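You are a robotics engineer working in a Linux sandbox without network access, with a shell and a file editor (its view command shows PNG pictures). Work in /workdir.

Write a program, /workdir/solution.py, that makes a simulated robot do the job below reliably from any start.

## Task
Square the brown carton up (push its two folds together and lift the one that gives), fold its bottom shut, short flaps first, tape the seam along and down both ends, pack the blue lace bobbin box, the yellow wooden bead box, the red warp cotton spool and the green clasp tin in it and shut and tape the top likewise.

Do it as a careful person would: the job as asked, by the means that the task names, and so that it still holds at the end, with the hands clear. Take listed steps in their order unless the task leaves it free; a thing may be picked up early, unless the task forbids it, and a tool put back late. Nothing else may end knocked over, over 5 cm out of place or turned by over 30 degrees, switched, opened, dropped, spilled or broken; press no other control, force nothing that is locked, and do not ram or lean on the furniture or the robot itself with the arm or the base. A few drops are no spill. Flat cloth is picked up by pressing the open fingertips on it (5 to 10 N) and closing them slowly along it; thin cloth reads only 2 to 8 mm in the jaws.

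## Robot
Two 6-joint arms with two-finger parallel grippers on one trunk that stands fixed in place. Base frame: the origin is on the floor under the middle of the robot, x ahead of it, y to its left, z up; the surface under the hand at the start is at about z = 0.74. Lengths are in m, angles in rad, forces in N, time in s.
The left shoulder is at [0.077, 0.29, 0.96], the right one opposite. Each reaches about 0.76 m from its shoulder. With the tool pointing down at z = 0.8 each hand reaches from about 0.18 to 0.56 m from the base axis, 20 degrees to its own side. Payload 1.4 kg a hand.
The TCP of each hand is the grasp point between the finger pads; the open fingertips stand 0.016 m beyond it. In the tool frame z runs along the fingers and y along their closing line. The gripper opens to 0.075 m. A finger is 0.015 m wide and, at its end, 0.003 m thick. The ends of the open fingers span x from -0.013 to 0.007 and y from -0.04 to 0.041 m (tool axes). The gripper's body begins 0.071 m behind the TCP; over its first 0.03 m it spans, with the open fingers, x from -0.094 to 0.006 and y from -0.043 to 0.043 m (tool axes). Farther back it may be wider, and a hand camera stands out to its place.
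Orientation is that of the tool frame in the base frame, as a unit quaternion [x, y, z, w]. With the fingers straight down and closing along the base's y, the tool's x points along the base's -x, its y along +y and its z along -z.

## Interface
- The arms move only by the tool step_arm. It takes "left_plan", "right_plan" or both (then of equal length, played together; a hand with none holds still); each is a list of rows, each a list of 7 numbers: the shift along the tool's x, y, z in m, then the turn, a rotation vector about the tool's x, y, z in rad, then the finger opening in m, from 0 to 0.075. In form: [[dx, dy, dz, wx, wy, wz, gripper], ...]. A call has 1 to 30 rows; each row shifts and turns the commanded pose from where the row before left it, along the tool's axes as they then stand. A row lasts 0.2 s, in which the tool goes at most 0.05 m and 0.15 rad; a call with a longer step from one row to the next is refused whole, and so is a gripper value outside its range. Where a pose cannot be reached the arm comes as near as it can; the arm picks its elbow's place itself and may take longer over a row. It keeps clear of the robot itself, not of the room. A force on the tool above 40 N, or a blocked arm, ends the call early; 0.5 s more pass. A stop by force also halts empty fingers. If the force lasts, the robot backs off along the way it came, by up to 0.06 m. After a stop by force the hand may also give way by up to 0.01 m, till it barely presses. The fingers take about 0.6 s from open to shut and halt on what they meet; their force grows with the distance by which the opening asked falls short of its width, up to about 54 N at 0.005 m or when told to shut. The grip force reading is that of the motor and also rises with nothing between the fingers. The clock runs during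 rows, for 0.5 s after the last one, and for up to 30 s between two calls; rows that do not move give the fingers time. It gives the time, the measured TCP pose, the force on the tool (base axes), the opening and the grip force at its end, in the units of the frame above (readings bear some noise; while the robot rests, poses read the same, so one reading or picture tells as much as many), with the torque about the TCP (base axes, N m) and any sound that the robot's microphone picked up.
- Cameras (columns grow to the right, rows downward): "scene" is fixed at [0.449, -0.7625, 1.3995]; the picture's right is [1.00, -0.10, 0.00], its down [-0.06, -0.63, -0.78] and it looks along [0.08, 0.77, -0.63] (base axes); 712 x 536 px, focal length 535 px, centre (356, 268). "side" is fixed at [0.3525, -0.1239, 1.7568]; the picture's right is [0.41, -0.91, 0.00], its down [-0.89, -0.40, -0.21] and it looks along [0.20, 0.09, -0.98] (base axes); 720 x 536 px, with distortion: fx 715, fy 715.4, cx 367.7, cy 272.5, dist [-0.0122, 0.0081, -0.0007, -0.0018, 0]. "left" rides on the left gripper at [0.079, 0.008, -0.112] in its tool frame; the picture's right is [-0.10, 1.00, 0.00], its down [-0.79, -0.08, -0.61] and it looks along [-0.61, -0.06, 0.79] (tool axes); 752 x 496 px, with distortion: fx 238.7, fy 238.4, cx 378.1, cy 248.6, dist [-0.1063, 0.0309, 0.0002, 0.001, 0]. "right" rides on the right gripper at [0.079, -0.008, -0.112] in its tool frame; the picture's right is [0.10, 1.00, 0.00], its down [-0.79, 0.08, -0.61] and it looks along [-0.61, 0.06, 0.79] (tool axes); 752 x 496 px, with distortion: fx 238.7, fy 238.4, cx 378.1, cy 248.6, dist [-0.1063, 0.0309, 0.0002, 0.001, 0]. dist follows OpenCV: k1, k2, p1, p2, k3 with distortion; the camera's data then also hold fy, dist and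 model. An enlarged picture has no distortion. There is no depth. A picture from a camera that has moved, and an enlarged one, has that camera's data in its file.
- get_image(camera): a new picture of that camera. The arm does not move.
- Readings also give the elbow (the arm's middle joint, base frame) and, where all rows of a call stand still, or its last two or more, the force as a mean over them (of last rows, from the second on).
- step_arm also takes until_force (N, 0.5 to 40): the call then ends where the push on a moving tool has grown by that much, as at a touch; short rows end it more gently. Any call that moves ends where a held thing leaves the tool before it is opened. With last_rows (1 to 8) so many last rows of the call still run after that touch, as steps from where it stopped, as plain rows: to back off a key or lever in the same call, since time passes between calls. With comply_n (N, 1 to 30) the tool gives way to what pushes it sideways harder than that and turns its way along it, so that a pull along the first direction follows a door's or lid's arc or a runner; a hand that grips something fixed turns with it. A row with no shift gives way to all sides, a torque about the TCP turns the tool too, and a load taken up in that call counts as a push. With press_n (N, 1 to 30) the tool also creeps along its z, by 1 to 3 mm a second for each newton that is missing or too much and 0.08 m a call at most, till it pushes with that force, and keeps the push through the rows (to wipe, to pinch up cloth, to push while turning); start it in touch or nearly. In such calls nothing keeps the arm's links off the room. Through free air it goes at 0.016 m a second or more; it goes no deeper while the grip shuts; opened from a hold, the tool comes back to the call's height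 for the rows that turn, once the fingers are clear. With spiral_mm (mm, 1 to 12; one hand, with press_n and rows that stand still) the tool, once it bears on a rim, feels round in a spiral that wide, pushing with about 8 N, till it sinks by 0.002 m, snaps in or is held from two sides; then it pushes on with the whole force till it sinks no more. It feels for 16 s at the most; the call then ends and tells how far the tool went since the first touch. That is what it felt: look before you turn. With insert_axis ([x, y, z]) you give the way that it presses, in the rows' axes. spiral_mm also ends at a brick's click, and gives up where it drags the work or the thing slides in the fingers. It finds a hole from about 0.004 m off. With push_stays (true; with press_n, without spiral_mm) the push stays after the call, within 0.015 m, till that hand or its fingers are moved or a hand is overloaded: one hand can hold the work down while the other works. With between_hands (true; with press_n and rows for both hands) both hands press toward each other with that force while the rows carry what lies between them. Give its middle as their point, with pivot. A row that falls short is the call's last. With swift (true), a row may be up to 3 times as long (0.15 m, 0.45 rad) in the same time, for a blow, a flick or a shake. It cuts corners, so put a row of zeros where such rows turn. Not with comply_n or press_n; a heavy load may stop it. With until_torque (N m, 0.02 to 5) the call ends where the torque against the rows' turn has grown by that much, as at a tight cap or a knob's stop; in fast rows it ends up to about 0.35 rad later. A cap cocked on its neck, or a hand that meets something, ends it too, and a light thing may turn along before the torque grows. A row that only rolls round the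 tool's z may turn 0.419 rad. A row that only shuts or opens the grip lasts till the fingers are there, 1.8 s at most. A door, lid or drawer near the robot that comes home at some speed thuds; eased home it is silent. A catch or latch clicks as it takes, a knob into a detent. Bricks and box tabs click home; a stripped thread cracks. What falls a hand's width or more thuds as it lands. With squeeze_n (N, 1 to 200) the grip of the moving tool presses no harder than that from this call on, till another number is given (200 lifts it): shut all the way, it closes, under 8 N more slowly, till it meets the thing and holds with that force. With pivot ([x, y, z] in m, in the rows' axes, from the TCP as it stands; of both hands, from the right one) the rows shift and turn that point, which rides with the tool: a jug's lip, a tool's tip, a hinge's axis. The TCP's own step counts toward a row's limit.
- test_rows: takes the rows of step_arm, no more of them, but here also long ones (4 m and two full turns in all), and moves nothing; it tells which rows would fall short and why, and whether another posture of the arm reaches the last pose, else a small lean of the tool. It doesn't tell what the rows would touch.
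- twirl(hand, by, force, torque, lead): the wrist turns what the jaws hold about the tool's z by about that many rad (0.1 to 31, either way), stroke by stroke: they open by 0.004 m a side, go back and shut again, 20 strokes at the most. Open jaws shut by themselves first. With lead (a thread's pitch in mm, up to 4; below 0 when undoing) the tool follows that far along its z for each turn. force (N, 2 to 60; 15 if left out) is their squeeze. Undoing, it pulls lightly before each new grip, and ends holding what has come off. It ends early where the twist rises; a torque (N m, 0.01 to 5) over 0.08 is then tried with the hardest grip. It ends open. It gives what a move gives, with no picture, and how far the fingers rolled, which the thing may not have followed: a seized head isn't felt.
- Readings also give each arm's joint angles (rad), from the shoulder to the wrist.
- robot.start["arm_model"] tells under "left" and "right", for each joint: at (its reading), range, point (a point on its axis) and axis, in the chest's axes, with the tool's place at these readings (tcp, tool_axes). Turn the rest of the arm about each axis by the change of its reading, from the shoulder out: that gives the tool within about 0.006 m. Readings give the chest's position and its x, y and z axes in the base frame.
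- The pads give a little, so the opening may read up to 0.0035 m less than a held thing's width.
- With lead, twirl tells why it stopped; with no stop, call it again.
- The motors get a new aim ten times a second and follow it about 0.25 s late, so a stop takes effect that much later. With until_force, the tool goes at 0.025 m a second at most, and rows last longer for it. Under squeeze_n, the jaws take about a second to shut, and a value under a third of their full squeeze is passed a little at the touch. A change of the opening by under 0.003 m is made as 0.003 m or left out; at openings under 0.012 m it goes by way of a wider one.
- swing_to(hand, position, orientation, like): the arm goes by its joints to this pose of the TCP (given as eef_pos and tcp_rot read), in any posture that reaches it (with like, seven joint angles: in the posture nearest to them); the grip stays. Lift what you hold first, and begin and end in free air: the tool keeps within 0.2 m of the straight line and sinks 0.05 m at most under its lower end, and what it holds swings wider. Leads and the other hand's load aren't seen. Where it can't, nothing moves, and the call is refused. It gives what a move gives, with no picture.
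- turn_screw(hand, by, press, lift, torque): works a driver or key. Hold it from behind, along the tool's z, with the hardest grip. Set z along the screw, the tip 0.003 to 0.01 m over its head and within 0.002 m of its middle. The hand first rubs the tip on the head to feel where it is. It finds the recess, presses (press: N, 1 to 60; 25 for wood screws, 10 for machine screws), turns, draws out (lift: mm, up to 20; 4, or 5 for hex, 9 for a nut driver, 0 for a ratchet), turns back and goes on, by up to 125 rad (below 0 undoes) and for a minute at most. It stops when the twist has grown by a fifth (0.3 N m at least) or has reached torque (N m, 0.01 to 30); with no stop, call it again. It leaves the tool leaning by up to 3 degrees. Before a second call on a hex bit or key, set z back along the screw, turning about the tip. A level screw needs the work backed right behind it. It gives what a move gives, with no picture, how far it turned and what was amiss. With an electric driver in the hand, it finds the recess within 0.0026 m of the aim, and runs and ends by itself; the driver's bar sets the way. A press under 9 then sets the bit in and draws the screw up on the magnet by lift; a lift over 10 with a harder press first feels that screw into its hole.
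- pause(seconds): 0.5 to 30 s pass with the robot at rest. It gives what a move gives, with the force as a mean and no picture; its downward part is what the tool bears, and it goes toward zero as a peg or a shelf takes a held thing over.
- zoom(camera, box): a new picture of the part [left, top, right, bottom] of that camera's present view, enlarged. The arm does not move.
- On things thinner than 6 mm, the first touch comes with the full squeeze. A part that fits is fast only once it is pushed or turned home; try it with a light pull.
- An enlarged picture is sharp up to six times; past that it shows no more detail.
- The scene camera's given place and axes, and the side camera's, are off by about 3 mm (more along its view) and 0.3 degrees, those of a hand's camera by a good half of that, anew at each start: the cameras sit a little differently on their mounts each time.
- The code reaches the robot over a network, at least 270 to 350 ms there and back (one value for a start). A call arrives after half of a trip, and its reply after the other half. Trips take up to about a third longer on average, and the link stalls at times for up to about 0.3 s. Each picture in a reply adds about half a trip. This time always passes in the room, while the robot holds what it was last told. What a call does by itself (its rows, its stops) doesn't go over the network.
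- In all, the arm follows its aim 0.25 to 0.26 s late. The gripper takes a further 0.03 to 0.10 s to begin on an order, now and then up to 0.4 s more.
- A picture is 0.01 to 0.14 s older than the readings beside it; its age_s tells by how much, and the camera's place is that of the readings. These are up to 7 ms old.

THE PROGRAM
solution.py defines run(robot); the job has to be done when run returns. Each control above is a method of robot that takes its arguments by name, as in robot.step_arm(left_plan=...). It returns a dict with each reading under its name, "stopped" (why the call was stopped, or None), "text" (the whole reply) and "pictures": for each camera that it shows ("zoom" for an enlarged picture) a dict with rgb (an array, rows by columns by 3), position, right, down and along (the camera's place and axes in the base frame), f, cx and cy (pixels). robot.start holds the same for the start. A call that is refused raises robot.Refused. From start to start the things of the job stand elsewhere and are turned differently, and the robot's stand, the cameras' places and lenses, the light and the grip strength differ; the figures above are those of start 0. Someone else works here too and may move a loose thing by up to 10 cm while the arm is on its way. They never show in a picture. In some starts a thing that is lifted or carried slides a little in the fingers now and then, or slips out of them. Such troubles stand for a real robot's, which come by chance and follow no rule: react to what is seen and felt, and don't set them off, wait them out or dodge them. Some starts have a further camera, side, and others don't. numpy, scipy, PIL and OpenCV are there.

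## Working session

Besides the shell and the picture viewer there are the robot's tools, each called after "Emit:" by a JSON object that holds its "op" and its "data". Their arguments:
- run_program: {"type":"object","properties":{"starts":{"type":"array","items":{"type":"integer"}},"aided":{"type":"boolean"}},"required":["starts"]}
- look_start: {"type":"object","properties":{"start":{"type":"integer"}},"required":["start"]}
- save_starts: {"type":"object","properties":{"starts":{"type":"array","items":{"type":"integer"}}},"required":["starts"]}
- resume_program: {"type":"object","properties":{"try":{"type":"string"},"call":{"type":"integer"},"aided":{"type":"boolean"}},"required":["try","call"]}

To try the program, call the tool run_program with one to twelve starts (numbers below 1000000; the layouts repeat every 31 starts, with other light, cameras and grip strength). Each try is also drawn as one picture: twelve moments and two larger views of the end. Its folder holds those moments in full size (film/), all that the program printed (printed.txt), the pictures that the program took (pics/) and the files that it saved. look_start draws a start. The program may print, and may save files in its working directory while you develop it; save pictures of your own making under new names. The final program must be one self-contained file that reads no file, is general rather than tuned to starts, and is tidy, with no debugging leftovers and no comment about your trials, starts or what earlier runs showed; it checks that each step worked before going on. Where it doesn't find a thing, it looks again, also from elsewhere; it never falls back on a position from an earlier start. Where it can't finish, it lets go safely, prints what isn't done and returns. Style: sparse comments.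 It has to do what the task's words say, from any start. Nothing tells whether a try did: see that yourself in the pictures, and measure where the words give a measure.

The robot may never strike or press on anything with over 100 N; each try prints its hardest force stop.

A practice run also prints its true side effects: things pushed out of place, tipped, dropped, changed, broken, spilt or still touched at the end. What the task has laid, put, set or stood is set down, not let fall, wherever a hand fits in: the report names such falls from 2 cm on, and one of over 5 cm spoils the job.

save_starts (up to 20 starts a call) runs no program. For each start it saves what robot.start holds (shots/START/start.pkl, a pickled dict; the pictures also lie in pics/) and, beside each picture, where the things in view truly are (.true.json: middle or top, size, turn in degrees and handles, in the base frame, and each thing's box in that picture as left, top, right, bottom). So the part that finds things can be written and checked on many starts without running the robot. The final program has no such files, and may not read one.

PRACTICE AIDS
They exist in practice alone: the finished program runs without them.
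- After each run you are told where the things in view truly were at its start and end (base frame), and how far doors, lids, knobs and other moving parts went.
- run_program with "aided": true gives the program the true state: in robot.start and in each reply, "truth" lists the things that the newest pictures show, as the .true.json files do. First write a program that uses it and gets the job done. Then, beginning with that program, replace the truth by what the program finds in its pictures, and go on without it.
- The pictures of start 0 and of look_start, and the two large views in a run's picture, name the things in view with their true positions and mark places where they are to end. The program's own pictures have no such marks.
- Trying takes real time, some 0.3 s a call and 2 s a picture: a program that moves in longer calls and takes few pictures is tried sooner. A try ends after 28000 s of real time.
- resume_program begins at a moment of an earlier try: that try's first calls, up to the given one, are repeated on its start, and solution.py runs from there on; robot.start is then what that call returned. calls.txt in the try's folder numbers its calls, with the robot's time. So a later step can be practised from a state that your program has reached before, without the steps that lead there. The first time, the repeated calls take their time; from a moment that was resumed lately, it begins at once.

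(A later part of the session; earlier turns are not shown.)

```bash
cd /workdir/src; cat g_square.py h_fold.py i_tape.py
```

```text
# ---------------------------------------------------------------- squaring

SQUARING = on_table((0.45, -0.17, rad(3)))


def see_flat(A):
    step_back(A, whereabouts(A, 'carton').p)
    spot(A, 'carton', *HANDS, *A.fixed)


def reach_flat(A, grip, **poses):
    go(A, room(A), grip, **poses)
    before = A.things['carton']
    if not spot(A, 'carton', *HANDS, *A.fixed):
        raise Trouble('the flat carton has moved')
    A.things['carton'] = before


def drag(A, goal):
    """Slides the flat carton under two fingertips."""
    start = A.things['carton']
    across = heading(np.pi / 2 + start.yaw - start.toward(goal, 0.5).yaw)
    spots = {h: start.inv()(start.p - SIDE[h] * 0.095 * across + 0.009 * UP) for h in HANDS}

    def pose(h, place, lift=0.0, over=0.0):
        out = unit((place(spots[h]) - shoulder(h)) * (1, 1, 0))
        beyond = over * unit(goal(spots[h]) - start(spots[h]))
        return tip_pose(place(spots[h]) + lift * UP + beyond, mix(-UP, out, leans[h]), -out)

    leans = {h: rad(10) for h in HANDS}
    for h in HANDS:
        while leans[h] < rad(40) and margin(h, [pose(h, p, lift) for p in (start, goal) for lift in (0, 0.06)]) < rad(8):
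            leans[h] += rad(4)

    reach_flat(A, {h: 0 for h in HANDS}, **{h: pose(h, start, 0.05) for h in HANDS})
    A.move(*[pose(h, start, 0.002) for h in HANDS])
    A.move(*[[pose(h, start)] * 5 + [pose(h, start.toward(goal, k / 4)) for k in range(1, 5)] + [pose(h, goal, 0, 0.012)]
             for h in HANDS], step=0.009, press_n=7)
    A.move(*[pose(h, goal, 0.06) for h in HANDS])
    for h in HANDS:
        A.reset(h)
    A.things['carton'] = goal


def square(A):
    """The left hand stops the left fold, the right hand pushes the right one and lifts it over."""
    flat = A.things['carton']
    v, u = flat.R[:, 0], -flat.R[:, 1]
    origin = flat.p - 0.07 * u
    fold_error = 0.0

    def blocker(gap, lift=0.0, tilt=27, push=0.0):
        pose = tip_pose(origin - (gap + 0.103) * u + (lift + 0.001) * UP, mix(-UP, u, rad(tilt)), -v)
        return leaning('left', pose, push * (u - 0.3 * UP))

    def lifter(angle, lean=0, push=0.0, down=0.0, lift=0.0, gap=0.0):
        fold = origin + (0.1 + gap + fold_error) * u + (0.006 + lift) * UP + 0.14 * mix(u, UP, rad(angle))
        z = mix(-UP, u, rad(lean))
        pose = tip_pose(fold + 0.011 * z + 0.0142 * mix(u, UP, rad(lean)), z, u)
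        return leaning('right', pose, -push * u - down * UP, fold)

    def squeeze(*rows):
        A.move([blocker(0.01, -0.003, push=0.65 * f) for _, _, f in rows], [lifter(*row) for row in rows], step=0.012, turn=0.05)
        return np.linalg.norm(A.read('right')((-0.013, 0, 0.01)) - A.read('left')((0, 0, TIP)))

    reach_flat(A, {'left': 0, 'right': 0.045}, left=blocker(0.012, 0.05), right=lifter(2, lift=0.05, gap=0.012))
    A.feel(left=blocker(0.012), right=lifter(2, gap=0.012))
    for lean in -10, -14, -7:
        A.move(blocker(0.012, -0.003), lifter(2, lean, gap=0.012, lift=0.003))
        A.move(right=lifter(2, lean, gap=-0.038 - fold_error, lift=0.003), step=0.008, rest=1)
        fold_error += (A.read('right').p - lifter(2, lean).p) @ u
        shut = squeeze((2, lean, 7), (2, lean, 15), (3, lean, 20))
        closer = shut - squeeze((7, lean, 23), (7, lean - 6, 23), (8, lean + 4, 23), (16, lean, 21), (26, lean, 17), (36, lean, 11))
        log('   closer', fold_error, closer)
        if 0.002 < closer < 0.03:
            break
        if closer > 0.03:
            raise Trouble('the fold slipped from the finger')
        squeeze((26, lean, 10), (14, lean, 10), (4, lean, 8), (3, lean, 0))
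        A.move(blocker(0.022, 0.002), lifter(2, lean, gap=0.02, lift=0.01), step=0.012)
    else:
        raise Trouble('the carton does not open')
    squeeze((45, -5, 7))
    plan = (55, -3, 6, 1), (65, 2, 5.5, 3), (75, 8, 5, 6), (85, 12, 4.5, 8)
    A.move(blocker(0.012, -0.002, 36), [lifter(*row) for row in plan], step=0.015)
    A.move([blocker(0.05, 0.03, 40), blocker(0.13, 0.2, 20)], step=0.04)
    plan = (95, 15, 3.5, 9), (105, 18, 2.5, 9), (115, 20, 1.5, 9), (125, 20, 1, 8), (134, 20, 1, 9)
    A.move(right=[lifter(*row) for row in plan], step=0.012)
    A.pause(4)
    plan = (130, 5), (115, 5), (100, 4), (90, 2)
    A.move(right=[lifter(a, 20, 1, down) for a, down in plan] + [lifter(85, lift=0.06, gap=0.02)], step=0.015)
    del A.things['carton']
    A.carton = Carton(Pose(origin + fold_error * u - 0.05 * v + 0.0715 * UP, frame(-v, UP)))


# ---------------------------------------------------------------- folding the flaps

def taping_place(A):
    """Near the robot, but with the end that the left hand presses on well inside the table's edge."""
    places = [on_table((0.425 + d, -0.145 + 0.7 * d, rad(46 + 75 * d))) for d in np.linspace(0, 0.04, 5)]
    return max(places, key=lambda place: min(A.inland(place((0, 0.075, 0)))[0], 0.04))


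def short_pose(box, hand, angle, gap=0.003, push=0.0, arm=0.043, opening=0.065):
    """The inner fingertip behind a short flap at that angle; the outer finger hangs outside the end wall."""
    s = -SIDE[hand]
    R = frame((np.tan(rad(30)), -s * np.tan(rad(20)), -1), -heading(rad(-10 * s)))
    flap = Pose((0, s * 0.1015, -0.003), rot((1, 0, 0), s * rad(angle)))
    tip = flap((0.015, s * gap, arm))
    pose = box * Pose(tip + s * R[:, 1] * opening / 2, R).back(TIP)
    return leaning(hand, pose, (box * flap).R @ (0, -s * push, 0), box(tip))


def spread(A):
    """Bends both short flaps outward, out of the way of the packing hand."""
    at = lambda h, *a, **k: short_pose(A.carton.pose, h, *a, **k)
    bend = lambda h, a, f: leaning(h, at(h, a, -0.003, -f, 0.052), -SIDE[h] * 3 * np.sin(rad(-a)) ** 2 * A.carton.pose.R[:, 1])
    approach(A, {h: 0.065 for h in HANDS}, **{h: at(h, 0, -0.028, arm=0.095) for h in HANDS})
    plan = (0, 0), (-10, 2.2), (-20, 3.5), (-35, 3.2), (-50, 3), (-70, 3), (-90, 3), (-60, 2), (-90, 3)
    A.move(*[[at(h, 0, -0.028, arm=0.052)] + [bend(h, a, f) for a, f in plan] for h in HANDS], step=0.012, rest=4)
    A.move(*[[at(h, a, -0.003, arm=0.052) for a in (-70, -45)] + [at(h, -20, -0.01, arm=0.095)] for h in HANDS], step=0.02)
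    A.carton.upper[2:] = rad(-40)


def fold_short(A, most):
    """Creases each short flap against its end wall, and with both in the fingers brings the carton to the taping place."""
    box, goal = A.carton.pose, A.carton.resting(A.taping, 0)
    at = lambda h, *a, **k: short_pose(box, h, *a, **k)
    pinch = 0.043 * np.sin(rad(most)) + 0.0042
    shut = lambda h, place: short_pose(place, h, most, 0.0015, opening=pinch)
    plan = (0, 0), (10, 2.5), (20, 4.2), (30, 3.8), (45, 3.5), (60, 3.2), (75, 3.2), (90, 3.3), (115, 3.5)
    against = [max(0, f * np.cos(rad(a))) for a, f in plan]
    if A.carton.upper[2:].min() < rad(-20):
        approach(A, {h: 0.065 for h in HANDS}, **{h: at(h, 0, 0.088, arm=0.02) for h in HANDS})
        A.move(*[[at(h, 0, 0.03, 1, 0.025), at(h, 0, push=2.5), at(h, 20, push=3.5), at(h, 35, push=3.5)] for h in HANDS], step=0.012)
        A.move(at('left', 0, 0.03), [at('right', 0, 0.03), at('right', 0, 0.03, arm=-0.012)], step=0.02)
        A.carton.upper[2:] = 0
    else:
        approach(A, {h: 0.065 for h in HANDS}, left=at('left', 0, 0.03), right=at('right', 0, 0.03, arm=-0.012))
    A.move([at('left', a, push=f) for a, f in plan], [at('right', 0, push=f, arm=-0.012) for f in against], step=0.01)
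    A.move(shut('left', box), at('right', 0, 0.02), grip={'left': pinch}, step=0.02, rest=3, squeeze_n=10, loose=True)
    A.move([leaning('left', shut('left', box), -f * box.R[:, 1]) for f in against], [at('right', a, push=f) for a, f in plan],
           step=0.01, loose=True)
    A.move(right=shut('right', box), grip={'right': pinch}, step=0.02, rest=3, squeeze_n=10, loose=True)
    A.carton, A.carton.upper[2:] = goal, rad(90)
    A.move(*[[shut(h, box.toward(goal.pose, k / 4)) for k in range(5)] for h in HANDS], step=0.01, rest=8, loose=True)
    box = goal.pose
    A.move(*[[at(h, a) for a in (115, 90, 70)] + [at(h, 70).back(0.05)] for h in HANDS], grip={h: 0.065 for h in HANDS},
           step=0.02, squeeze_n=200)


def long_pose(box, hand, angle, gap=0.004, push=0.0, arm=0.053, aside=0.0):
    """The shut fingertips behind a long flap at that angle: the left hand has the far flap, the right hand the near one."""
    s = -SIDE[hand]
    inward, across, roll = rad({'left': (40, -55, 160), 'right': (40, 20, 75)}[hand])
    flap = Pose((s * 0.0715, 0, 0), rot((0, 1, 0), -s * rad(angle)))
    pose = box * tip_pose(flap((s * gap, 0.02, arm)), (-s * np.tan(inward), np.tan(across), -1), heading(roll))
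    return leaning(hand, pose, (box * flap).R @ (-s * push, 0, 0) - s * aside * box.R[:, 0])


def fold_long(A):
    box = A.carton.pose
    at = lambda h, *a, **k: long_pose(box, h, *a, **k)
    plan = (0, 0), (10, 3.5), (20, 6), (30, 5.5), (45, 5), (60, 4.5), (75, 4.5), (90, 7)
    against = [f * np.cos(rad(a)) for a, f in plan]
    brace = lambda f: at('left', 0, push=f, arm=-0.006)
    approach(A, {h: 0 for h in HANDS}, left=at('left', 0, 0.03, arm=0), right=at('right', 0, 0.03))
    A.move([brace(f) for f in against[:2]], [at('right', a, push=f) for a, f in plan[:2]], step=0.01)
    # The flap can catch on the corner of a short one, and then needs a firmer push.
    for force, free in (6, 0.1305), (10, 0.12), (14, 0):
        A.move(brace(force), at('right', 25, push=force), step=0.01, rest=1)
        span = (A.read('left')((0, 0, TIP)) - A.read('right')((0, 0, TIP))) @ box.R[:, 0]
        log('   span', force, round(span, 4))
        if span < free:
            break
    A.move([brace(f) for f in against[3:]], [at('right', a, push=f) for a, f in plan[3:]], step=0.01)
    A.move([at('left', 0, 0.02, arm=0), at('left', 0, 0.02)], at('right', 90, push=9, arm=0.045), step=0.02)
    A.move([at('left', a, push=f) for a, f in plan], [at('right', 90, push=9, arm=0.045, aside=0.6 * f) for f in against], step=0.01)
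    A.pause(2)
    log('   long tips', [box.inv()(A.read(h)((0, 0, TIP))) for h in HANDS])
    A.move(*[[at(h, a) for a in (90, 65, 40)] + [at(h, 30, 0.03)] for h in HANDS], step=0.015)
    A.carton.upper[:2] = rad(51)
    A.doubts = A.carton.variants([0, 1], 0)


# ---------------------------------------------------------------- taping

def gun_grip(back, tilt, side):
    return Pose((-back, 0.033, -0.007), frame((np.sin(tilt), 0, -np.cos(tilt)), (side, 0, 0)))


WORK_GRIP = gun_grip(0.19, rad(25), 1)
HANDLE = 0.024
GUN_READY = on_table((0.43, -0.53, rad(58)))
GUN_BALLS = np.array([(-0.105, 0.058, 0, 0.059), (0, 0, 0, 0.03), (-0.04, 0.02, 0, 0.035), (-0.27, 0.033, 0, 0.022)])


def shift_gun(A, goal):
    ends = [(p * GUN_MIDDLE).shifted(up * UP) for p in (whereabouts(A, 'gun'), goal) for up in (0, 0.03)]
    grips = [gun_grip(0.22, rad(tilt), -1) for tilt in range(0, 50, 5)]
    grip = max(grips, key=lambda g: min(margin('right', [p * g for p in ends]), rad(8)))
    pose = take(A, 'right', 'gun', HANDLE, ends[0] * grip, 0.05)
    start = A.things['gun']
    A.home = A.home or start
    way = [start.toward(goal, k / 4) * start.inv() * pose for k in range(5)]
    A.move(right=[p.shifted(0.028 * UP) for p in way], step=0.02)
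    set_down(A, 'right', way[-1])
    A.things['gun'] = goal
    spot(A, 'gun', 'right')


def hub_in_view(A):
    """The outline of the held gun's red hub in the hand camera's picture."""
    view, = A.look('right')
    red = Paint(2, 13, 0.33).covers(cv2.blur(view.rgb, (5, 5)) / view.grey).astype(np.uint8)
    inside = view.project((A.read('right') * WORK_GRIP.inv())([(-0.118, 0.058, 0.026)]))[0]
    blobs = [cv2.convexHull(c) for c in cv2.findContours(red, cv2.RETR_EXTERNAL, cv2.CHAIN_APPROX_SIMPLE)[0]]
    if not blobs:
        raise Trouble('the tape gun is not seen in the hand')
    return max(blobs, key=lambda blob: cv2.pointPolygonTest(blob, tuple(inside), True)).astype(np.float32)


def check_seat(A, seat):
    hub = hub_in_view(A)
    shared = cv2.intersectConvexConvex(hub, seat)[0] / max(cv2.contourArea(hub), cv2.contourArea(seat), 1)
    log('   seat', round(shared, 3), cv2.contourArea(hub))
    if shared < 0.93:
        raise Trouble('the tape gun has slid in the fingers')


def ready_gun(A, taken=()):
    if abs(wrap(whereabouts(A, 'gun').yaw - GUN_READY.yaw)) > rad(12):
        shift_gun(A, free_place(A, 'gun', GUN_READY, 0.02, taken))


def take_gun(A):
    ready_gun(A)
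    pose = take(A, 'right', 'gun', HANDLE, A.things['gun'] * GUN_MIDDLE * WORK_GRIP, 0.05)
    seat = hub_in_view(A)
    A.load['right'] = placed(WORK_GRIP.inv(), GUN_BALLS)
    A.move(right=pose.shifted(0.15 * UP))
    check_seat(A, seat)
    return seat


def lay_gun(A):
    pose = A.held['right'][2]
    go(A, room(A, 'gun'), right=pose.shifted(0.12 * UP))
    A.move(right=pose.shifted(0.04 * UP))
    set_down(A, 'right', pose)


def gun_pose(roller, along, lean):
    """The gun upright over its roller, its handle leaning back from the way it goes."""
    down, side = -mix(UP, along, rad(lean)), np.cross(UP, along)
    return Pose(roller, np.column_stack([down, np.cross(side, down), side]))


def taper(box, y, z, lean, force=(0, 0), x=0.0):
    roller = box((x, y, z))
    gun = gun_pose(roller, box.R[:, 1], lean)
    return leaning('right', leaning('right', gun * WORK_GRIP, 5.3 * UP, gun((-0.11, 0.05, 0))), box.R @ (0, *force), roller)


def hold_pose(box, z, y=0.075, force=0.0, against=0.0):
    return leaning('left', box * tip_pose((0, y, z), (0, -np.tan(rad(42)), -1), (0, 1, 0)), -force * UP - against * box.R[:, 1])


def keep_pose(box, z, force=0.0, y=0.04):
    return leaning('left', box * tip_pose((0.05, y, z), (-1, -0.9, -1), (0, 1, 0)), -force * UP)


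def tape(A):
    """The left hand holds the flaps down; the gun goes up one end, along the seam and down the other end."""
    box = A.carton.pose
    at = lambda *a, **k: taper(box, *a, **k)
    hold = lambda against: hold_pose(box, 0.006, force=16, against=against)
    seat = take_gun(A)
    approach(A, {'left': 0.06}, left=hold_pose(box, 0.08))
    A.move(left=hold_pose(box, 0.045), step=0.012)
    A.move(left=[hold_pose(box, z, force=f) for z, f in ((0.035, 3), (0.02, 7), (0.006, 14))], step=0.008)
    A.carton.upper[:2] = np.pi / 2
    go(A, room(A, 'gun'), right=at(-0.17, -0.04, 0, x=-0.03))
    check_seat(A, seat)
    A.move([hold(0), hold(0), hold(5)], [at(-0.135, -0.062, 0), at(-0.115, -0.062, 0), at(-0.115, -0.062, 0, (7, 0))], step=0.008, rest=4)
    where(A)
    A.move(right=[at(-0.115, z, 0, (7, 1)) for z in (-0.055, -0.02)], step=0.004)
    A.move([hold(5), hold(4), hold(3), hold(1), hold(0)], [at(-0.115, -0.01, 0, (7, 1))]
           + [at(-0.103 - 0.012 * np.cos(a), 0.003 + 0.011 * np.sin(a), 5, (6 - 5 * np.sin(a), -7 * np.sin(a))) for a in rad([0, 30, 60, 90])]
           + [at(-0.02, 0.013, 10, (0.5, -8))], step=0.008)
    where(A)
    A.move(left=[hold_pose(box, 0.006, force=3), hold_pose(box, 0.03, 0.08)], step=0.012)
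    A.move(left=keep_pose(box, 0.03), grip={'left': 0})
    A.move(left=[keep_pose(box, 0.005), keep_pose(box, 0.003, 12)], step=0.008)
    A.move(right=[at(0.04, 0.013, 15, (0.5, -7)), at(0.09, 0.013, 20, (0.5, -6)), at(0.108, 0.013, 25, (0, -2)), at(0.13, 0.008, 35),
                  at(0.13, -0.015, 58)], step=0.009)
    A.move(right=[at(0.113, -0.015, 58), at(0.113, -0.015, 58, (-3, 0)), at(0.113, -0.06, 58, (-3, -0.5))], step=0.008)
    where(A)
    A.heard = ''
    for lean in 42, 36, 31, 26:
        A.move(right=at(0.113, -0.06, lean, (-3, 0)), step=0.008)
        if 'snap' in A.heard:
            break
    A.move([keep_pose(box, 0.003, 6), keep_pose(box, 0.005), keep_pose(box, 0.05).back(0.05)],
           [at(0.14, -0.055, 40), at(0.15, 0, 30), at(0.13, 0.06, 20)], step=0.015)
    rest(A, 'left')
    lay_gun(A)
```

```bash
cd /workdir/src; cat d_eye.py j_turn.py x_job.py cfg.py build.sh
```

```text
# ---------------------------------------------------------------- pictures

def camera_pose(pic):
    return Pose(pic['position'], Rot.from_matrix(np.column_stack([pic['right'], pic['down'], pic['along']])).as_matrix())


def nudge(x):
    return Pose(x[:3], Rot.from_rotvec(x[3:6]).as_matrix())


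class View:
    """A picture, with colours scaled to make the table grey, and the balls that hide parts of it."""

    def __init__(self, pic, pose, balls, name='', slack=(0.002, 0.007)):
        self.pose, self.balls, self.name, self.slack = pose, balls, name, np.repeat(slack, 3)
        self.focal = vec(pic['f'], pic.get('fy', pic['f']))
        self.centre = vec(pic['cx'], pic['cy']) - 0.5
        self.dist = pic.get('dist', (0,) * 5)
        self.rgb = np.asarray(pic['rgb'], np.float32)
        spots = np.array([(x, y, TABLE) for x in np.arange(0.33, 0.63, 0.015) for y in np.arange(-0.55, 0.4, 0.015)])
        colours = self.sample(self.rgb, self.project(spots[self.sees(spots)])) + 1
        colours = colours[np.abs(np.log(colours / colours[:, 1:2])).max(axis=1) < 0.3]
        self.grey = np.median(colours, axis=0) if len(colours) > 15 else vec(110, 115, 110)

    def project(self, points, pose=None):
        q = (pose or self.pose).inv()(points)
        xy = q[..., :2] / np.maximum(q[..., 2:], 0.3 * np.linalg.norm(q, axis=-1, keepdims=True))
        k1, k2, p1, p2, k3 = self.dist
        r = (xy ** 2).sum(axis=-1, keepdims=True)
        xy = xy * (1 + r * (k1 + r * (k2 + r * k3)) + 2 * xy @ vec(p2, p1)[:, None]) + r * vec(p2, p1)
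        return xy * self.focal + self.centre

    def colours(self, points):
        return self.sample(self.rgb, self.project(points)) / self.grey

    def sees(self, points):
        uv = self.project(points)
        inside = ((uv > 3) & (uv < vec(*self.rgb.shape[1::-1]) - 4)).all(axis=1)
        rays = points - self.pose.p
        length = np.linalg.norm(rays, axis=1, keepdims=True)
        centres = self.balls[:, :3] - self.pose.p
        along = rays / length @ centres.T
        hidden = (along > 0) & (along < length) & ((centres ** 2).sum(axis=1) - along ** 2 < self.balls[:, 3] ** 2)
        return inside & ~hidden.any(axis=1) & (rays @ self.pose.R[:, 2] > 0.35 * length[:, 0])

    @staticmethod
    def sample(image, uv):
        if not uv.size:
            return np.zeros(uv.shape[:-1] + image.shape[2:])
        grid = uv.reshape(len(uv), -1, 2).astype(np.float32)
        return cv2.remap(image, grid, None, cv2.INTER_LINEAR, borderMode=cv2.BORDER_REPLICATE).reshape(uv.shape[:-1] + image.shape[2:])


def struck(planes, origin, rays):
    """Where rays enter a convex solid, in ray lengths; infinite for a miss."""
    slope = rays @ planes[:, :3].T
    t = -(planes[:, :3] @ origin + planes[:, 3]) / np.where(np.abs(slope) < 1e-12, 1e-12, slope)
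    enter, leave = np.where(slope < 0, t, 0).max(axis=1), np.where(slope < 0, np.inf, t).min(axis=1)
    return np.where(enter < leave, enter, np.inf)


def outline(view, pose, solids, others=(), spacing=4):
    """Points on the outline of convex solids, as weights of their corners, and the outward direction in the picture."""
    eye, corners = pose.p, np.vstack(solids)
    hulls = [ConvexHull(s) for s in solids]
    ends, shares, outs, first = [], [], [], 0
    for solid, hull in zip(solids, hulls):
        front = hull.equations[:, :3] @ eye + hull.equations[:, 3] > 0
        for face, k in zip(*np.nonzero(front[:, None] & ~front[hull.neighbors])):
            pair = np.delete(hull.simplices[face], k)
            a, b = solid[pair] - eye
            n = int(np.linalg.norm(unit(a) - unit(b)) * view.focal[0] / spacing + 0.6)
            out = unit(np.cross(a, b))
            ends += [first + pair] * n
            shares += list((np.arange(n) + 0.5) / max(n, 1))
            outs += [out * np.sign(out @ (eye - solid.mean(axis=0)))] * n
        first += len(solid)
    weights = np.zeros((len(ends), len(corners)))
    if not ends:
        return weights, np.zeros((0, 2))
    ends, shares = np.array(ends), np.array(shares)
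    weights[np.arange(len(ends))[:, None], ends] = np.column_stack([1 - shares, shares])
    points = weights @ corners
    beside = points - eye + np.array(outs) * np.linalg.norm(points - eye, axis=1, keepdims=True) * 1.2 / view.focal[0]
    keep = view.sees(view.pose(pose.inv()(points)))
    for hull in hulls:
        keep &= np.isinf(struck(hull.equations, eye, beside))
    for solid in others:
        keep &= struck(ConvexHull(solid).equations, eye, beside) > 0.97
    uv = view.project(points, pose)
    along = view.project(points + 0.01 * (corners[ends[:, 1]] - corners[ends[:, 0]]), pose) - uv
    normal = along[:, ::-1] * (1, -1) / (np.linalg.norm(along, axis=1, keepdims=True) + 1e-12)
    normal *= np.sign(((view.project(eye + beside, pose) - uv) * normal).sum(axis=1, keepdims=True))
    return weights[keep], normal[keep]


def edge_profiles(view, uv, normal, paint, reach):
    """How much the picture looks like an outer edge of that paint, at half-pixel steps across the outline."""
    steps = np.arange(-reach - 2, reach + 2.1, 0.5)
    spots = uv[:, None] + steps[:, None] * normal[:, None]
    side = normal[:, None, ::-1] * (1, -1)
    colour = sum(view.sample(view.rgb, spots + k * side) for k in (-1.3, 0, 1.3)) / 3 / view.grey
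    hue = paint.level((colour[:, 2:] + colour[:, :-2]) / 2)
    gate = ndimage.maximum_filter1d(hue[:, :-6] - hue[:, 6:], 7, axis=1)
    rise = np.linalg.norm(colour[:, 2:-6] + colour[:, 3:-5] - colour[:, 5:-3] - colour[:, 6:-2], axis=2)
    return np.clip((gate - 0.15) / 0.25, 0, 1) * (rise / (ndimage.maximum_filter1d(rise, 7, axis=1) + 1e-6)) ** 4


class Fit:
    """Fits numbers, and a little slack in each camera's place, to outlines in pictures.

    shapes(x) lists (solids, paint, other solids); place(x, view) is that view's camera pose."""

    def __init__(self, views, shapes, guess, spread, place=lambda x, view: view.pose):
        self.views, self.shapes, self.place, self.size = views, shapes, place, len(guess)
        self.guess = np.concatenate([guess, np.zeros(6 * len(views))])
        self.spread = np.concatenate([spread] + [v.slack for v in views])
        self.all = self.guess.copy()
        self.error = np.array(spread, float)
        self.hits = self.counts = np.zeros((len(views), 1))

    @property
    def x(self):
        return self.all[:self.size]

    @property
    def support(self):
        return self.hits.sum() / (self.counts.sum() + 10)

    def slack(self, k):
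        return self.all[self.size + 6 * k:self.size + 6 * k + 6]

    def camera(self, k, x=None):
        return self.place(self.x if x is None else x, self.views[k]) * nudge(self.slack(k))

    def linearise(self, reach):
        tried = [self.x] + list(self.x + 1e-3 * np.diag(self.spread[:self.size]))
        shapes = [self.shapes(x) for x in tried]
        corners = [np.vstack([s for solids, _, _ in parts for s in solids]) for parts in shapes]
        slopes, edges, owners = [], [], []
        for k, view in enumerate(self.views):
            pose = self.camera(k)
            marks = [outline(view, pose, solids, others) for solids, _, others in shapes[0]]
            weights, normals = block_diag(*[w for w, _ in marks]), np.vstack([n for _, n in marks])
            part = np.repeat(np.arange(len(marks)), [len(n) for _, n in marks])
            points = weights @ corners[0]
            uv = view.project(points, pose)
            shifted = [view.project(weights @ c, self.camera(k, x)) for c, x in zip(corners[1:], tried[1:])]
            shifted += [view.project(points, pose * nudge(1e-3 * d)) for d in np.diag(view.slack)]
            slope = np.zeros((len(uv), len(self.all)))
            slope[:, np.r_[:self.size, self.size + 6 * k:self.size + 6 * k + 6]] = ((np.array(shifted) - uv) * normals).sum(axis=2).T * 1e3
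            slopes.append(slope)
            edges += [edge_profiles(view, uv[part == i], normals[part == i], paint, reach) for i, (_, paint, _) in enumerate(shapes[0])]
            owners.append(part + k * len(marks))
        return np.vstack(slopes), np.vstack(edges), np.concatenate(owners), len(shapes[0])

    def improve(self, reach, search=False):
        slopes, edges, owners, parts = self.linearise(reach)
        count, size = slopes.shape
        steps = np.arange(-reach, reach + 0.1, 0.5)
        known = (self.all - self.guess) / self.spread

        def struck_edges(moves, blur):
            wide = ndimage.maximum_filter1d(edges, 2 * int(2 * blur) + 1, axis=1)
            index = np.rint((moves @ slopes.T + reach) * 2).astype(int)
            return wide[np.arange(count), np.clip(index, 0, len(steps) - 1)] * ((index >= 0) & (index < len(steps)))

        def descend(move, widest):
            for width in np.geomspace(widest, 1.0, 8):
                pull = edges * np.exp(-0.5 * ((steps - (slopes @ move)[:, None]) / width) ** 2)
                mass = pull.sum(axis=1) + 1e-9
                weight = mass / (mass + 1) / (3 + width ** 2)
                normal = slopes.T * weight @ slopes + np.eye(size)
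                move = np.linalg.solve(normal, slopes.T @ (weight * (pull @ steps) / mass) - known)
            return move, normal

        tries = [descend(np.zeros(size), reach / 3)]
        if search and count:
            moves = np.zeros((3000, size))
            moves[:, :self.size] = np.random.default_rng(0).normal(size=(3000, self.size)) - known[:self.size]
            best = np.argsort(-struck_edges(moves, reach / 10).sum(axis=1))[:6]
            tries += [descend(m, reach / 8 + 1) for m in moves[best]]
        moves = np.array([m for m, _ in tries])
        hits = struck_edges(moves, 1)
        k = np.argmax(hits.sum(axis=1) - 1.5 * ((moves + known) ** 2).sum(axis=1))
        self.all = self.all + moves[k] * self.spread
        self.error = (np.sqrt(np.diag(np.linalg.inv(tries[k][1]))) * self.spread)[:self.size]
        self.hits, self.counts = [np.bincount(owners, w, len(self.views) * parts).reshape(-1, parts) for w in (hits[k], None)]
        return self

    def solve(self, reach=30):
        return self.improve(reach, True).improve(max(reach // 3, 6), True).improve(5)


# ---------------------------------------------------------------- shapes

def hue_and_depth(colours):
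    mean = colours.mean(axis=-1, keepdims=True)
    chroma = (colours - mean) / (mean + 0.08)
    return np.arctan2(chroma @ (0, 0.866, -0.866), chroma @ (1, -0.5, -0.5)), np.linalg.norm(chroma, axis=-1)


class Paint:
    """A range of hues (degrees) and saturations, against the table's grey."""

    def __init__(self, hue, width, least, most=9):
        self.hue, self.width, self.least, self.most = rad(hue), rad(width), least, most
        self.tint = 1.15 * np.cos(self.hue - rad([0, 120, 240]))

    def level(self, colours):
        return colours @ self.tint / (colours.mean(axis=-1) + 0.075)

    def covers(self, colours):
        hue, depth = hue_and_depth(colours)
        return (np.abs(wrap(hue - self.hue)) < self.width) & (depth > self.least) & (depth < self.most)


class Label:
    def level(self, colours):
        return 0.7 * np.log(colours[..., 0] + 0.05)


GREY = Paint(0, 181, -1, 0.16)
BROWN, TAPE, CARD, YELLOW = Paint(30, 10, 0.2, 0.52), Paint(28, 8, 0.52), Paint(30, 12, 0.2), Paint(45, 9, 0.45)
RED, GREEN, BLUE = Paint(2, 13, 0.45), Paint(135, 35, 0.2), Paint(-141, 25, 0.2)
CUBE = np.array([(x, y, z) for x in (-1, 1) for y in (-1, 1) for z in (-1, 1)], float)


def block(centre, half):
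    return CUBE * half + centre


def drum(centre, radius, half, bevel=0.0, sides=14):
    rings = [(radius, half - bevel)] + [(radius - bevel, half)] * (bevel > 0)
    return np.array([heading(2 * np.pi * k / sides) * r * 1.012 + s * z * UP for k in range(sides) for r, z in rings for s in (-1, 1)]) + centre


def flat_carton():
    def sheet(length, a, b):
        return np.array([(x, y, z + t) for x in (-length, length) for y, z in (a, b) for t in (-0.0015, 0.0015)])
    return [sheet(0.12, (-0.028, 0.0015), (0.17, 0.0015)), sheet(0.117, (-0.17, 0.0065), (-0.032, 0.0017)),
            sheet(0.117, (0.032, 0.0095), (0.17, 0.0047)), sheet(0.12, (-0.17, 0.01), (0.028, 0.01))]


ITEMS = {'blue lace bobbin box': (BLUE, (0.115, 0.04, 0.028)), 'yellow wooden bead box': (YELLOW, (0.075, 0.05, 0.036)),
         'red warp cotton spool': (RED, (0.047, 0.047, 0.043)), 'green clasp tin': (GREEN, (0.049, 0.049, 0.035))}
ROUND = [name for name, (_, size) in ITEMS.items() if size[0] == size[1]]
GUN_MIDDLE = flat_pose((0.1415, -0.0505, 0.029), 0)


def item_shape(name):
    length, width, height = ITEMS[name][1]
    if name not in ROUND:
        return block((0, 0, height / 2), vec(length, width, height) / 2)
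    return drum((0, 0, height / 2), width / 2 - 0.0005, height / 2, 0.004 if 'spool' in name else 0.0)


def gun_parts():
    """Roll and handle; the origin is the roller's middle, x runs from the handle to it."""
    roll = drum((-0.105, 0.058, -0.0005), 0.0525, 0.0262, sides=20)
    handle = block((-0.23, 0.0334, 0.002), (0.0646, 0.009, 0.015))
    return [([roll], TAPE, [handle]), ([handle], RED, [roll])]


def moved(pose, parts):
    return [([pose(s) for s in solids], paint, [pose(s) for s in others]) for solids, paint, others in parts]


def item_parts(name):
    if 'tin' in name:
        return [([item_shape(name)], GREEN, []), ([drum((0, 0, 0.035), 0.0218, 0.0002)], Label(), [])]
    return [([item_shape(name)], ITEMS[name][0], [])]


def flaps(end, angles):
    """Boxes for the flaps at +x, -x (the long ones), +y and -y, each turned inward by its angle."""
    boxes = []
    for out, angle in zip(np.array([(1, 0, 0), (-1, 0, 0), (0, 1, 0), (0, -1, 0)]), angles):
        hinge = out * (0.07, 0.1, 0) + (end * (0.05 - 0.003 * abs(out[1])) - 0.05) * UP
        axes = np.column_stack([mix(end * UP, -out, angle), np.cross(UP, out), mix(out, end * UP, angle)])
        boxes.append((Pose(hinge + 0.035 * axes[:, 0], axes), vec(0.035, 0.098 if out[0] else 0.067, 0.0015)))
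    return boxes


def open_carton(skew, upper, lower):
    """The origin is the middle of the upper rim and y runs along the seam."""
    solids = [block((0, 0, -0.05), (0.0715, 0.1015, 0.0485))] + [p(CUBE * half) for p, half in flaps(1, upper) + flaps(-1, lower)]
    return [([s @ np.array([[np.cos(skew), np.sin(skew), 0], [0, 1, 0], [0, 0, 1]]) for s in solids], BROWN, [])]


SHAPES = {'carton': [(flat_carton(), BROWN, [])], 'gun': moved(GUN_MIDDLE, gun_parts()), **{name: item_parts(name) for name in ITEMS}}


# ---------------------------------------------------------------- moving the carton

STANDING = on_table((0.44, -0.13, rad(22)))
TURNING = on_table((0.44, -0.1, rad(-3)))
PACKING = on_table((0.44, -0.19, rad(7)))


def stand_up(A):
    """Lifts the lying carton by the upper flap of its near end and sets it down on its far end."""
    lying, goal = A.carton.pose, A.carton.resting(STANDING, 0)
    edge = Pose(lying((0.0715, 0.03 + 0.07 * A.carton.skew, 0.07)), np.column_stack([-lying.R[:, 2], lying.R[:, 1], UP]))
    z = heading(rad(10))
    grip = edge * tip_pose((0.028, 0, 0), z, np.cross(z, UP)).turned((0, 1, 0), rad(35), (0, 0, 0))
    at = lambda ahead, up: grip.shifted(edge.R @ (ahead, 0, up))

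    def hung(tilt):
        hinge = flat_pose((0.0715, 0.03, 0), 0).turned((0, 1, 0), -rad(tilt), (-0.073, 0, TABLE - goal.pose.p[2])).p
        return goal.pose * Pose(hinge - 0.058 * rot_y(rad(80))[:, 0], frame(rot_y(rad(80)) @ z, (0, -1, 0)))

    approach(A, {'right': 0.07}, right=at(-0.05, 0))
    A.move(right=at(0.008, 0), step=0.015)
    A.move(right=at(0.012, 0.025), step=0.008, grip={'right': 0}, rest=3)
    log('   flap', A.opening('right'))
    A.carton, A.doubts = goal, [A.carton]
    A.move(right=at(0.03, 0.1), step=0.02)
    above = hung(22).shifted(0.02 * UP)
    A.move(right=[A.cmd['right'].toward(above, 0.5).shifted(0.03 * UP), above], step=0.02)
    A.move(right=[hung(tilt) for tilt in (22, 15, 8, 0)], step=0.012, rest=1)
    A.jaws('right', 0.04)
    A.move(right=[eased('right', A.cmd['right'].shifted(d * UP)) for d in (0.03, 0.06)])


def carry(A, place, over=False):
    """Takes the carton by its end walls between two fingertips. To turn it over, they roll a quarter turn; its weight may swing it on."""
    start = A.carton
    pivot = vec(0, 0, -0.02 if start.lower.max() > 1 else -0.05)
    goal = start.resting(place, 0 if over else start.tilt)
    first, last = Pose(start.pose(pivot), start.place.R), Pose(goal.pose(pivot), place.R)
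    high = Pose((*last.p[:2], TABLE + 0.14), last.R)
    rolled = lambda axle, angle: axle * Pose((0, 0, 0), rot_y(angle))
    stages = [(first, start), (last, goal)] + [(rolled(axle, np.pi / 2), goal) for axle in (high, last) if over]

    def clamp(hand, stance, axle, gap=0.0, force=0.0):
        steep, slope, spin = stance
        inward = vec(0, SIDE[hand], 0)
        R = frame(mix(rot_y(slope)[:, 0], inward, steep), inward) @ rot_z(spin)
        corner = max((R @ (x, y, TIP) for x in (-0.013, 0.007) for y in (-0.003, 0.003)), key=inward.dot)
        contact = -(0.102 + gap - 0.0003 * force) * inward
        grip = axle * Pose(contact - corner, R)
        return leaning(hand, grip, axle.R @ inward * force, axle(contact)) if force else grip

    def stance_for(hand):
        boxes = [room(A, 'carton') + carton.panels() for _, carton in stages]

        def cost(*stance):
            poses = [clamp(hand, stance, axle, 0.02) for axle, _ in stages]
            wishes = (stance[0] - 0.85) ** 2 + 0.3 * over * np.cos(stance[2]) ** 2 - 0.4 * margin(hand, poses)
            return wishes + sum(hardship(hand, pose, 0, b, 0.02) for pose, b in zip(poses, boxes))
        stance, price = cheapest(cost, (0.5, 1.15), (-0.2, 1.9), (-2, 4.5))
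        log('   stance', hand, np.degrees(stance).round(), round(price, 2))
        return stance

    def hold(*axles, **options):
        A.move(*[[clamp(h, stances[h], axle, 0, 9) for axle in axles] for h in HANDS], step=0.012, turn=0.07, **options)

    stances = {h: stance_for(h) for h in HANDS}
    approach(A, {h: 0 for h in HANDS}, **{h: clamp(h, stances[h], first, 0.035) for h in HANDS})
    A.carton = goal
    A.move(*[[clamp(h, stances[h], first, *row) for row in ((0.004, 0), (0, 3), (0, 9))] for h in HANDS], step=0.01)
    end = Pose((*last.p[:2], first.p[2]), last.R)
    hold(*[first.toward(end, t).shifted(0.008 * UP) for t in np.linspace(0, 1, 5)])
    if over:
        A.doubts = [start.resting(place, tilt) for tilt in rad([90, 180, -90])]
        hold(*[rolled(high, angle) for angle in np.linspace(0, np.pi / 2, 6)], rest=8)
        views = look_all(A)
        hanging = [Carton(rolled(high, tilt) * flat_pose(-pivot, 0), start.skew, start.upper, start.lower) for tilt in rad(np.arange(-90, 71, 20))]
        tilt = max((c.fitted(views, hanging=True) for c in hanging), key=lambda c: c.support).tilt
        true_box(A)
        A.carton = start.resting(place, 0 if tilt > -0.8 else -np.pi / 2)
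        roll = np.clip(np.pi / 2 + A.carton.tilt - tilt, 0, rad(98))
        last = rolled(Pose((*high.p[:2], A.carton.pose(pivot)[2]), high.R), roll)
        hold(rolled(high, roll))
    hold(last.shifted(-0.002 * UP))
    A.move(*[[clamp(h, stances[h], last, *row) for row in ((0, 3), (0.004, 0), (0.035, 0))] for h in HANDS], step=0.008)


def bring(A, place, distance=0.025, degrees=8):
    """Sees to it that the opened carton stands at the place."""
    aim = numbers(place)
    for again in range(4):
        inspect(A)
        if A.carton.place.near(place, distance, degrees):
            return
        miss = numbers(A.carton.place) - numbers(place)
        aim -= bool(again) * np.clip(miss, (-0.01, -0.01, -0.08), (0.01, 0.01, 0.08))
        carry(A, on_table(aim))
    raise Trouble('the carton does not come to its place')


def upend(A):
    for _ in range(4):
        inspect(A)
        if abs(A.carton.tilt) < 0.5:
            return
        if A.carton.place.near(TURNING, 0.07, 20):
            stand_up(A)
        else:
            carry(A, TURNING)
    raise Trouble('the carton does not stand up')


def change_ends(A):
    A.carton.upper = rad([87, 87, 95, 95])
    A.carton = A.carton.other_end()


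def turn_over(A):
    for _ in range(8):
        inspect(A)
        if abs(A.carton.tilt) < 0.5:
            return
        carry(A, TURNING, A.carton.place.near(TURNING, 0.05, 8))
    raise Trouble('the carton does not turn over')


def run(robot):
    A, S = begin(robot, CK)
    for k, (what, *step) in enumerate(JOB):
        if k < FIRST or FIRST == 0 and k <= S.get('k', -1):
            continue
        log('==== STEP', k, what, 't', A.state['time'])
        try:
            insist(A, *step)
        except Stuck as trouble:
            print(f'Not done ({trouble}): ' + '; '.join(s[0] for s in JOB[k:]))
            return
        if k in (5, 12, 14):
            show(A, at=A.carton.middle, size=0.22)
        mark(A, f's{k}', k=k)
        if k >= LAST:
            return
FIRST, LAST = 0, 99
#!/bin/bash
# build.sh [-r RUN NAME] files...
cd /workdir/src
CK="CK = None"
if [ "$1" = "-r" ]; then d=$(ls -d /workdir/runs/$2* | head -1); CK="CK = '$(cat $d/ck_$3.txt)'"; echo $(basename $d) $(grep "MARK $3 " $d/log.txt); shift 3; fi
{ cat [a-w]_*.py; for f in "$@"; do cat $f; done; echo; echo "$CK"; } > ../solution.py
python3 -m py_compile ../solution.py
```

```bash
cd /workdir/src; cat lib.py; sed -n 1,80p dev.py | cut -c1-160; cat ../dev/ed.py
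```

```text
import sys, json, glob, pickle, os
from PIL import Image
for f in sorted(glob.glob('/workdir/src/[a-w]_*.py')):
    exec(compile(open(f).read(), f, 'exec'))
np.set_printoptions(precision=4,suppress=True,linewidth=200)
deg=np.degrees
def log(*a): pass
def load(path):
    c=json.load(open(path[:-4]+'.json')); c['rgb']=np.array(Image.open(path).convert('RGB')); return c
def start_of(s):
    st=pickle.load(open(f'/workdir/shots/{s}/start.pkl','rb'))
    return st,{t['name']:t for c in st['pictures'] for t in json.load(open(f'/workdir/shots/{s}/pics/000_{c}.true.json'))['things']}
def read(st,h): return Pose(st[h+'_eef_pos'],Rot.from_quat(st[h+'_tcp_rot']).as_matrix())
def flat_true(T):
    t=T['brown carton back wall']; v=-unit(vec(*t['axis'][:2],0)); u=np.cross(v,UP)
    a,b=[vec(*T[f'brown carton back {n} flap']['centre']) for n in('bottom','top')] if 'brown carton back top flap' in T and 'brown carton back bottom flap' in T else (0*v,v)
    return flat_pose(vec(*t['centre'][:2],TABLE)-0.07*u,bearing(v))
def overlay(sights,scale=1):
    ims={}
    for view,pose,solids,tint,others in sights:
        im=ims.setdefault(id(view),cv2.resize(view.rgb.astype(np.uint8),None,fx=scale,fy=scale,interpolation=cv2.INTER_CUBIC))
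        w,n=outline(view,pose,solids,others)
        if not len(w): continue
        uv=view.project(w@np.vstack(solids),pose); e=edge_profiles(view,uv,n,tint,1).max(axis=1)
        for p,g in zip(uv,e): cv2.circle(im,tuple(int(v) for v in ((p+0.5)*scale-0.5)*16),16,(0,255,0) if g>0.5 else (255,0,255),-1,cv2.LINE_AA,4)
    return list(ims.values())
def sheet(ims,cols,w,path='/tmp/m.png'):
    ims=[cv2.resize(i,(w,int(w*i.shape[0]/i.shape[1])),interpolation=cv2.INTER_AREA) for i in ims]; h=max(i.shape[0] for i in ims)
    W=np.zeros((h*((len(ims)+cols-1)//cols),w*cols,3),np.uint8)
    for k,i in enumerate(ims): W[k//cols*h:k//cols*h+i.shape[0],k%cols*w:k%cols*w+w]=i
    Image.fromarray(W).save(path)
def run_dir(tag):
    return f'/workdir/runs/{tag}' if os.path.isdir(f'/workdir/runs/{tag}') else sorted(glob.glob(f'/workdir/runs/{tag}*'))[-1]
def recorded(tag):
    d=run_dir(tag); V=pickle.load(open(d+'/views.pkl','rb')); out=[]
    files=sorted(glob.glob(d+'/pics/*.png'),key=lambda f:int(os.path.basename(f).split('_')[0]))
    metas={f:json.load(open(f[:-4]+'.json')) for f in files}
    for n,cam,st,meta,p,R,balls,now in V:
        f=next(f for f in files if (n==0)==('/000_' in f) and np.allclose(metas[f]['position'],meta['position'],atol=2e-4) and abs(metas[f]['f']-meta['f'])<0.2); files.remove(f)
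        pic=dict(meta); pic['rgb']=np.array(Image.open(f).convert('RGB')); out.append((n,cam,st,pic,Pose(p,R),balls,now))
    return out
def resurvey(tag):
    R=recorded(tag)
    class B: pass
    b=B(); b.start=dict(R[0][2]); b.start['pictures']={r[1]:r[3] for r in R if r[0]==0}
    A=Robot(b); views=[]
    for n,cam,st,pic,*_ in R:
        if n>21: break
        A.state=st; views.append(A.view(cam,pic))
    T={}
    for r in R[:16][::-1]: T.update(r[6])
    return A,views,T
def as_seen(tag,calls=None):
    out=[]
    for n,cam,st,pic,P,balls,now in recorded(tag):
        if calls is None or n in calls:
            v=View(pic,P,balls,cam); v.n=n; v.now=now; v.state=st; out.append(v)
    return out
def paint_fit(fit,scale=1):
    return overlay([(v,fit.camera(k),s,p,o) for k,v in enumerate(fit.views) for s,p,o in fit.shapes(fit.x)],scale)
def crop(view,im,centre,size):
    s=im.shape[1]/view.rgb.shape[1]; u,v=view.project(np.array([centre]))[0]*s; w=size*view.focal[0]/np.linalg.norm(centre-view.pose.p)*s
    M=np.array([[150/w,0,150-150*u/w],[0,150/w,150-150*v/w]]); return cv2.warpAffine(im,M,(300,300),flags=cv2.INTER_AREA)

def true_of(*a): pass
def truth(*a): pass
def state_of(tag, name):
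    import base64, zlib, io
    class U(pickle.Unpickler):
        def persistent_load(self, n): return globals()[n]
    n, state, cams, tr, saved = U(io.BytesIO(zlib.decompress(base64.b64decode(open(run_dir(tag)+f'/ck_{name}.txt').read())))).load()
    A = Robot.__new__(Robot); A.__dict__.update(state); FAULT.update(A.fault); return A
# ---- dev only
import pickle, base64, zlib
np.set_printoptions(precision=4, suppress=True, linewidth=200)
LOG = open('log.txt', 'w')
REC = []


def log(*a):
    print(*a, file=LOG, flush=True)


class Proxy:
    def __init__(self, robot, n=0):
        self._r = robot
        self.n = n
        self.start = robot.start
        self.Refused = robot.Refused
        self.truth = {}; self.now = {}
        self._take(robot.start)

    def _take(self, r):
        t = r.get('truth')
        if t:
            t = t['things'] if isinstance(t, dict) else t
            self.now = {x['name']: x for x in t}
            self.truth.update(self.now)

    def __getattr__(self, name):
        f = getattr(self._r, name)
        def call(**kw):
            r = f(**kw)
            self.n += 1
            self._take(r)
            return r
        return call


_send = Arms.send


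def send(self, track, **options):
    for h, t in track.items():
        ms = [margin(h, [actual(h, p, FAULT[h])]) for p in t]; m = min(ms)
        if m < 0.015:
            k = int(np.argmin(ms))
            log('   !!MARGIN', h, round(np.degrees(m), 1), 'call', self.robot.n + 1, 'row', k, np.round(np.degrees(joints(h, t[k])[0])))
    n = max(map(len, track.values()))
    at = lambda h, k: actual(h, track[h][k], FAULT[h]) if h in track else self.cmd[h]
    apart = min((clear_of_balls(*[arm_balls(h, at(h, k), self.grip[h]) for h in HANDS]), k) for k in range(n))
    if apart[0] < 0.015:
        log('   !!APART', round(apart[0], 3), 'row', apart[1], 'of', n, 'call', self.robot.n + 1)
    aim = {h: actual(h, t[-1], FAULT[h]) for h, t in track.items()}
    try:
        return _send(self, track, **options)
    finally:
        report(self, track, aim)


def report(self, track, aim):
    REC.append((self.robot.n, {h: (c.p, c.R) for h, c in self.cmd.items()}, {k: v for k, v in self.state.items() if k != 'pictures'}))
    extra = [l[:110] for l in self.state['text'].split('\n') if not l.startswith(('time', 'left_', 'right_', 'chest', 'stops so')) and 'joints allow' not in l]
    for h in track:
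        m = self.read(h)
        i = lambda v: ' '.join(f'{x:.0f}' for x in v)
        log(f"#{self.robot.n} t{self.state['time']:.0f} {h[0]} [{i(m.p * 1000)}] e[{i((m.p - aim[h].p) * 1000)}|"
            f"{i(np.degrees(Rot.from_matrix(m.R @ aim[h].R.T).as_rotvec()))}] F[{i(self.force(h))}] o{self.opening(h) * 1000:.1f}", extra or '')
        extra = None


Arms.send = send


def show(arms, cam='scene', at=None, size=0.2):
    r = arms.robot
    if at is not None:
        c = CAMS[cam]
        q = np.array([c['right'], c['down'], c['along']]) @ (np.asarray(at) - c['position'])
        x, y, w = c['cx'] + c['f'] * q[0] / q[2], c['cy'] + c['f'] * q[1] / q[2], c['f'] * size / q[2]
        H, W = c['shape']
        x, y = np.clip(x, w, W - w), np.clip(y, 0.75 * w, H - 0.75 * w)
def sub(f, *pairs):
    s=open(f).read()
    for a,b in zip(pairs[::2],pairs[1::2]):
        assert s.count(a)==1,(f,a,s.count(a))
        s=s.replace(a,b)
    open(f,'w').write(s)
def between(f,a,b,new):
    s=open(f).read(); i=s.index(a); j=s.index(b,i) if b else len(s)
    open(f,'w').write(s[:i]+new+s[j:])
```

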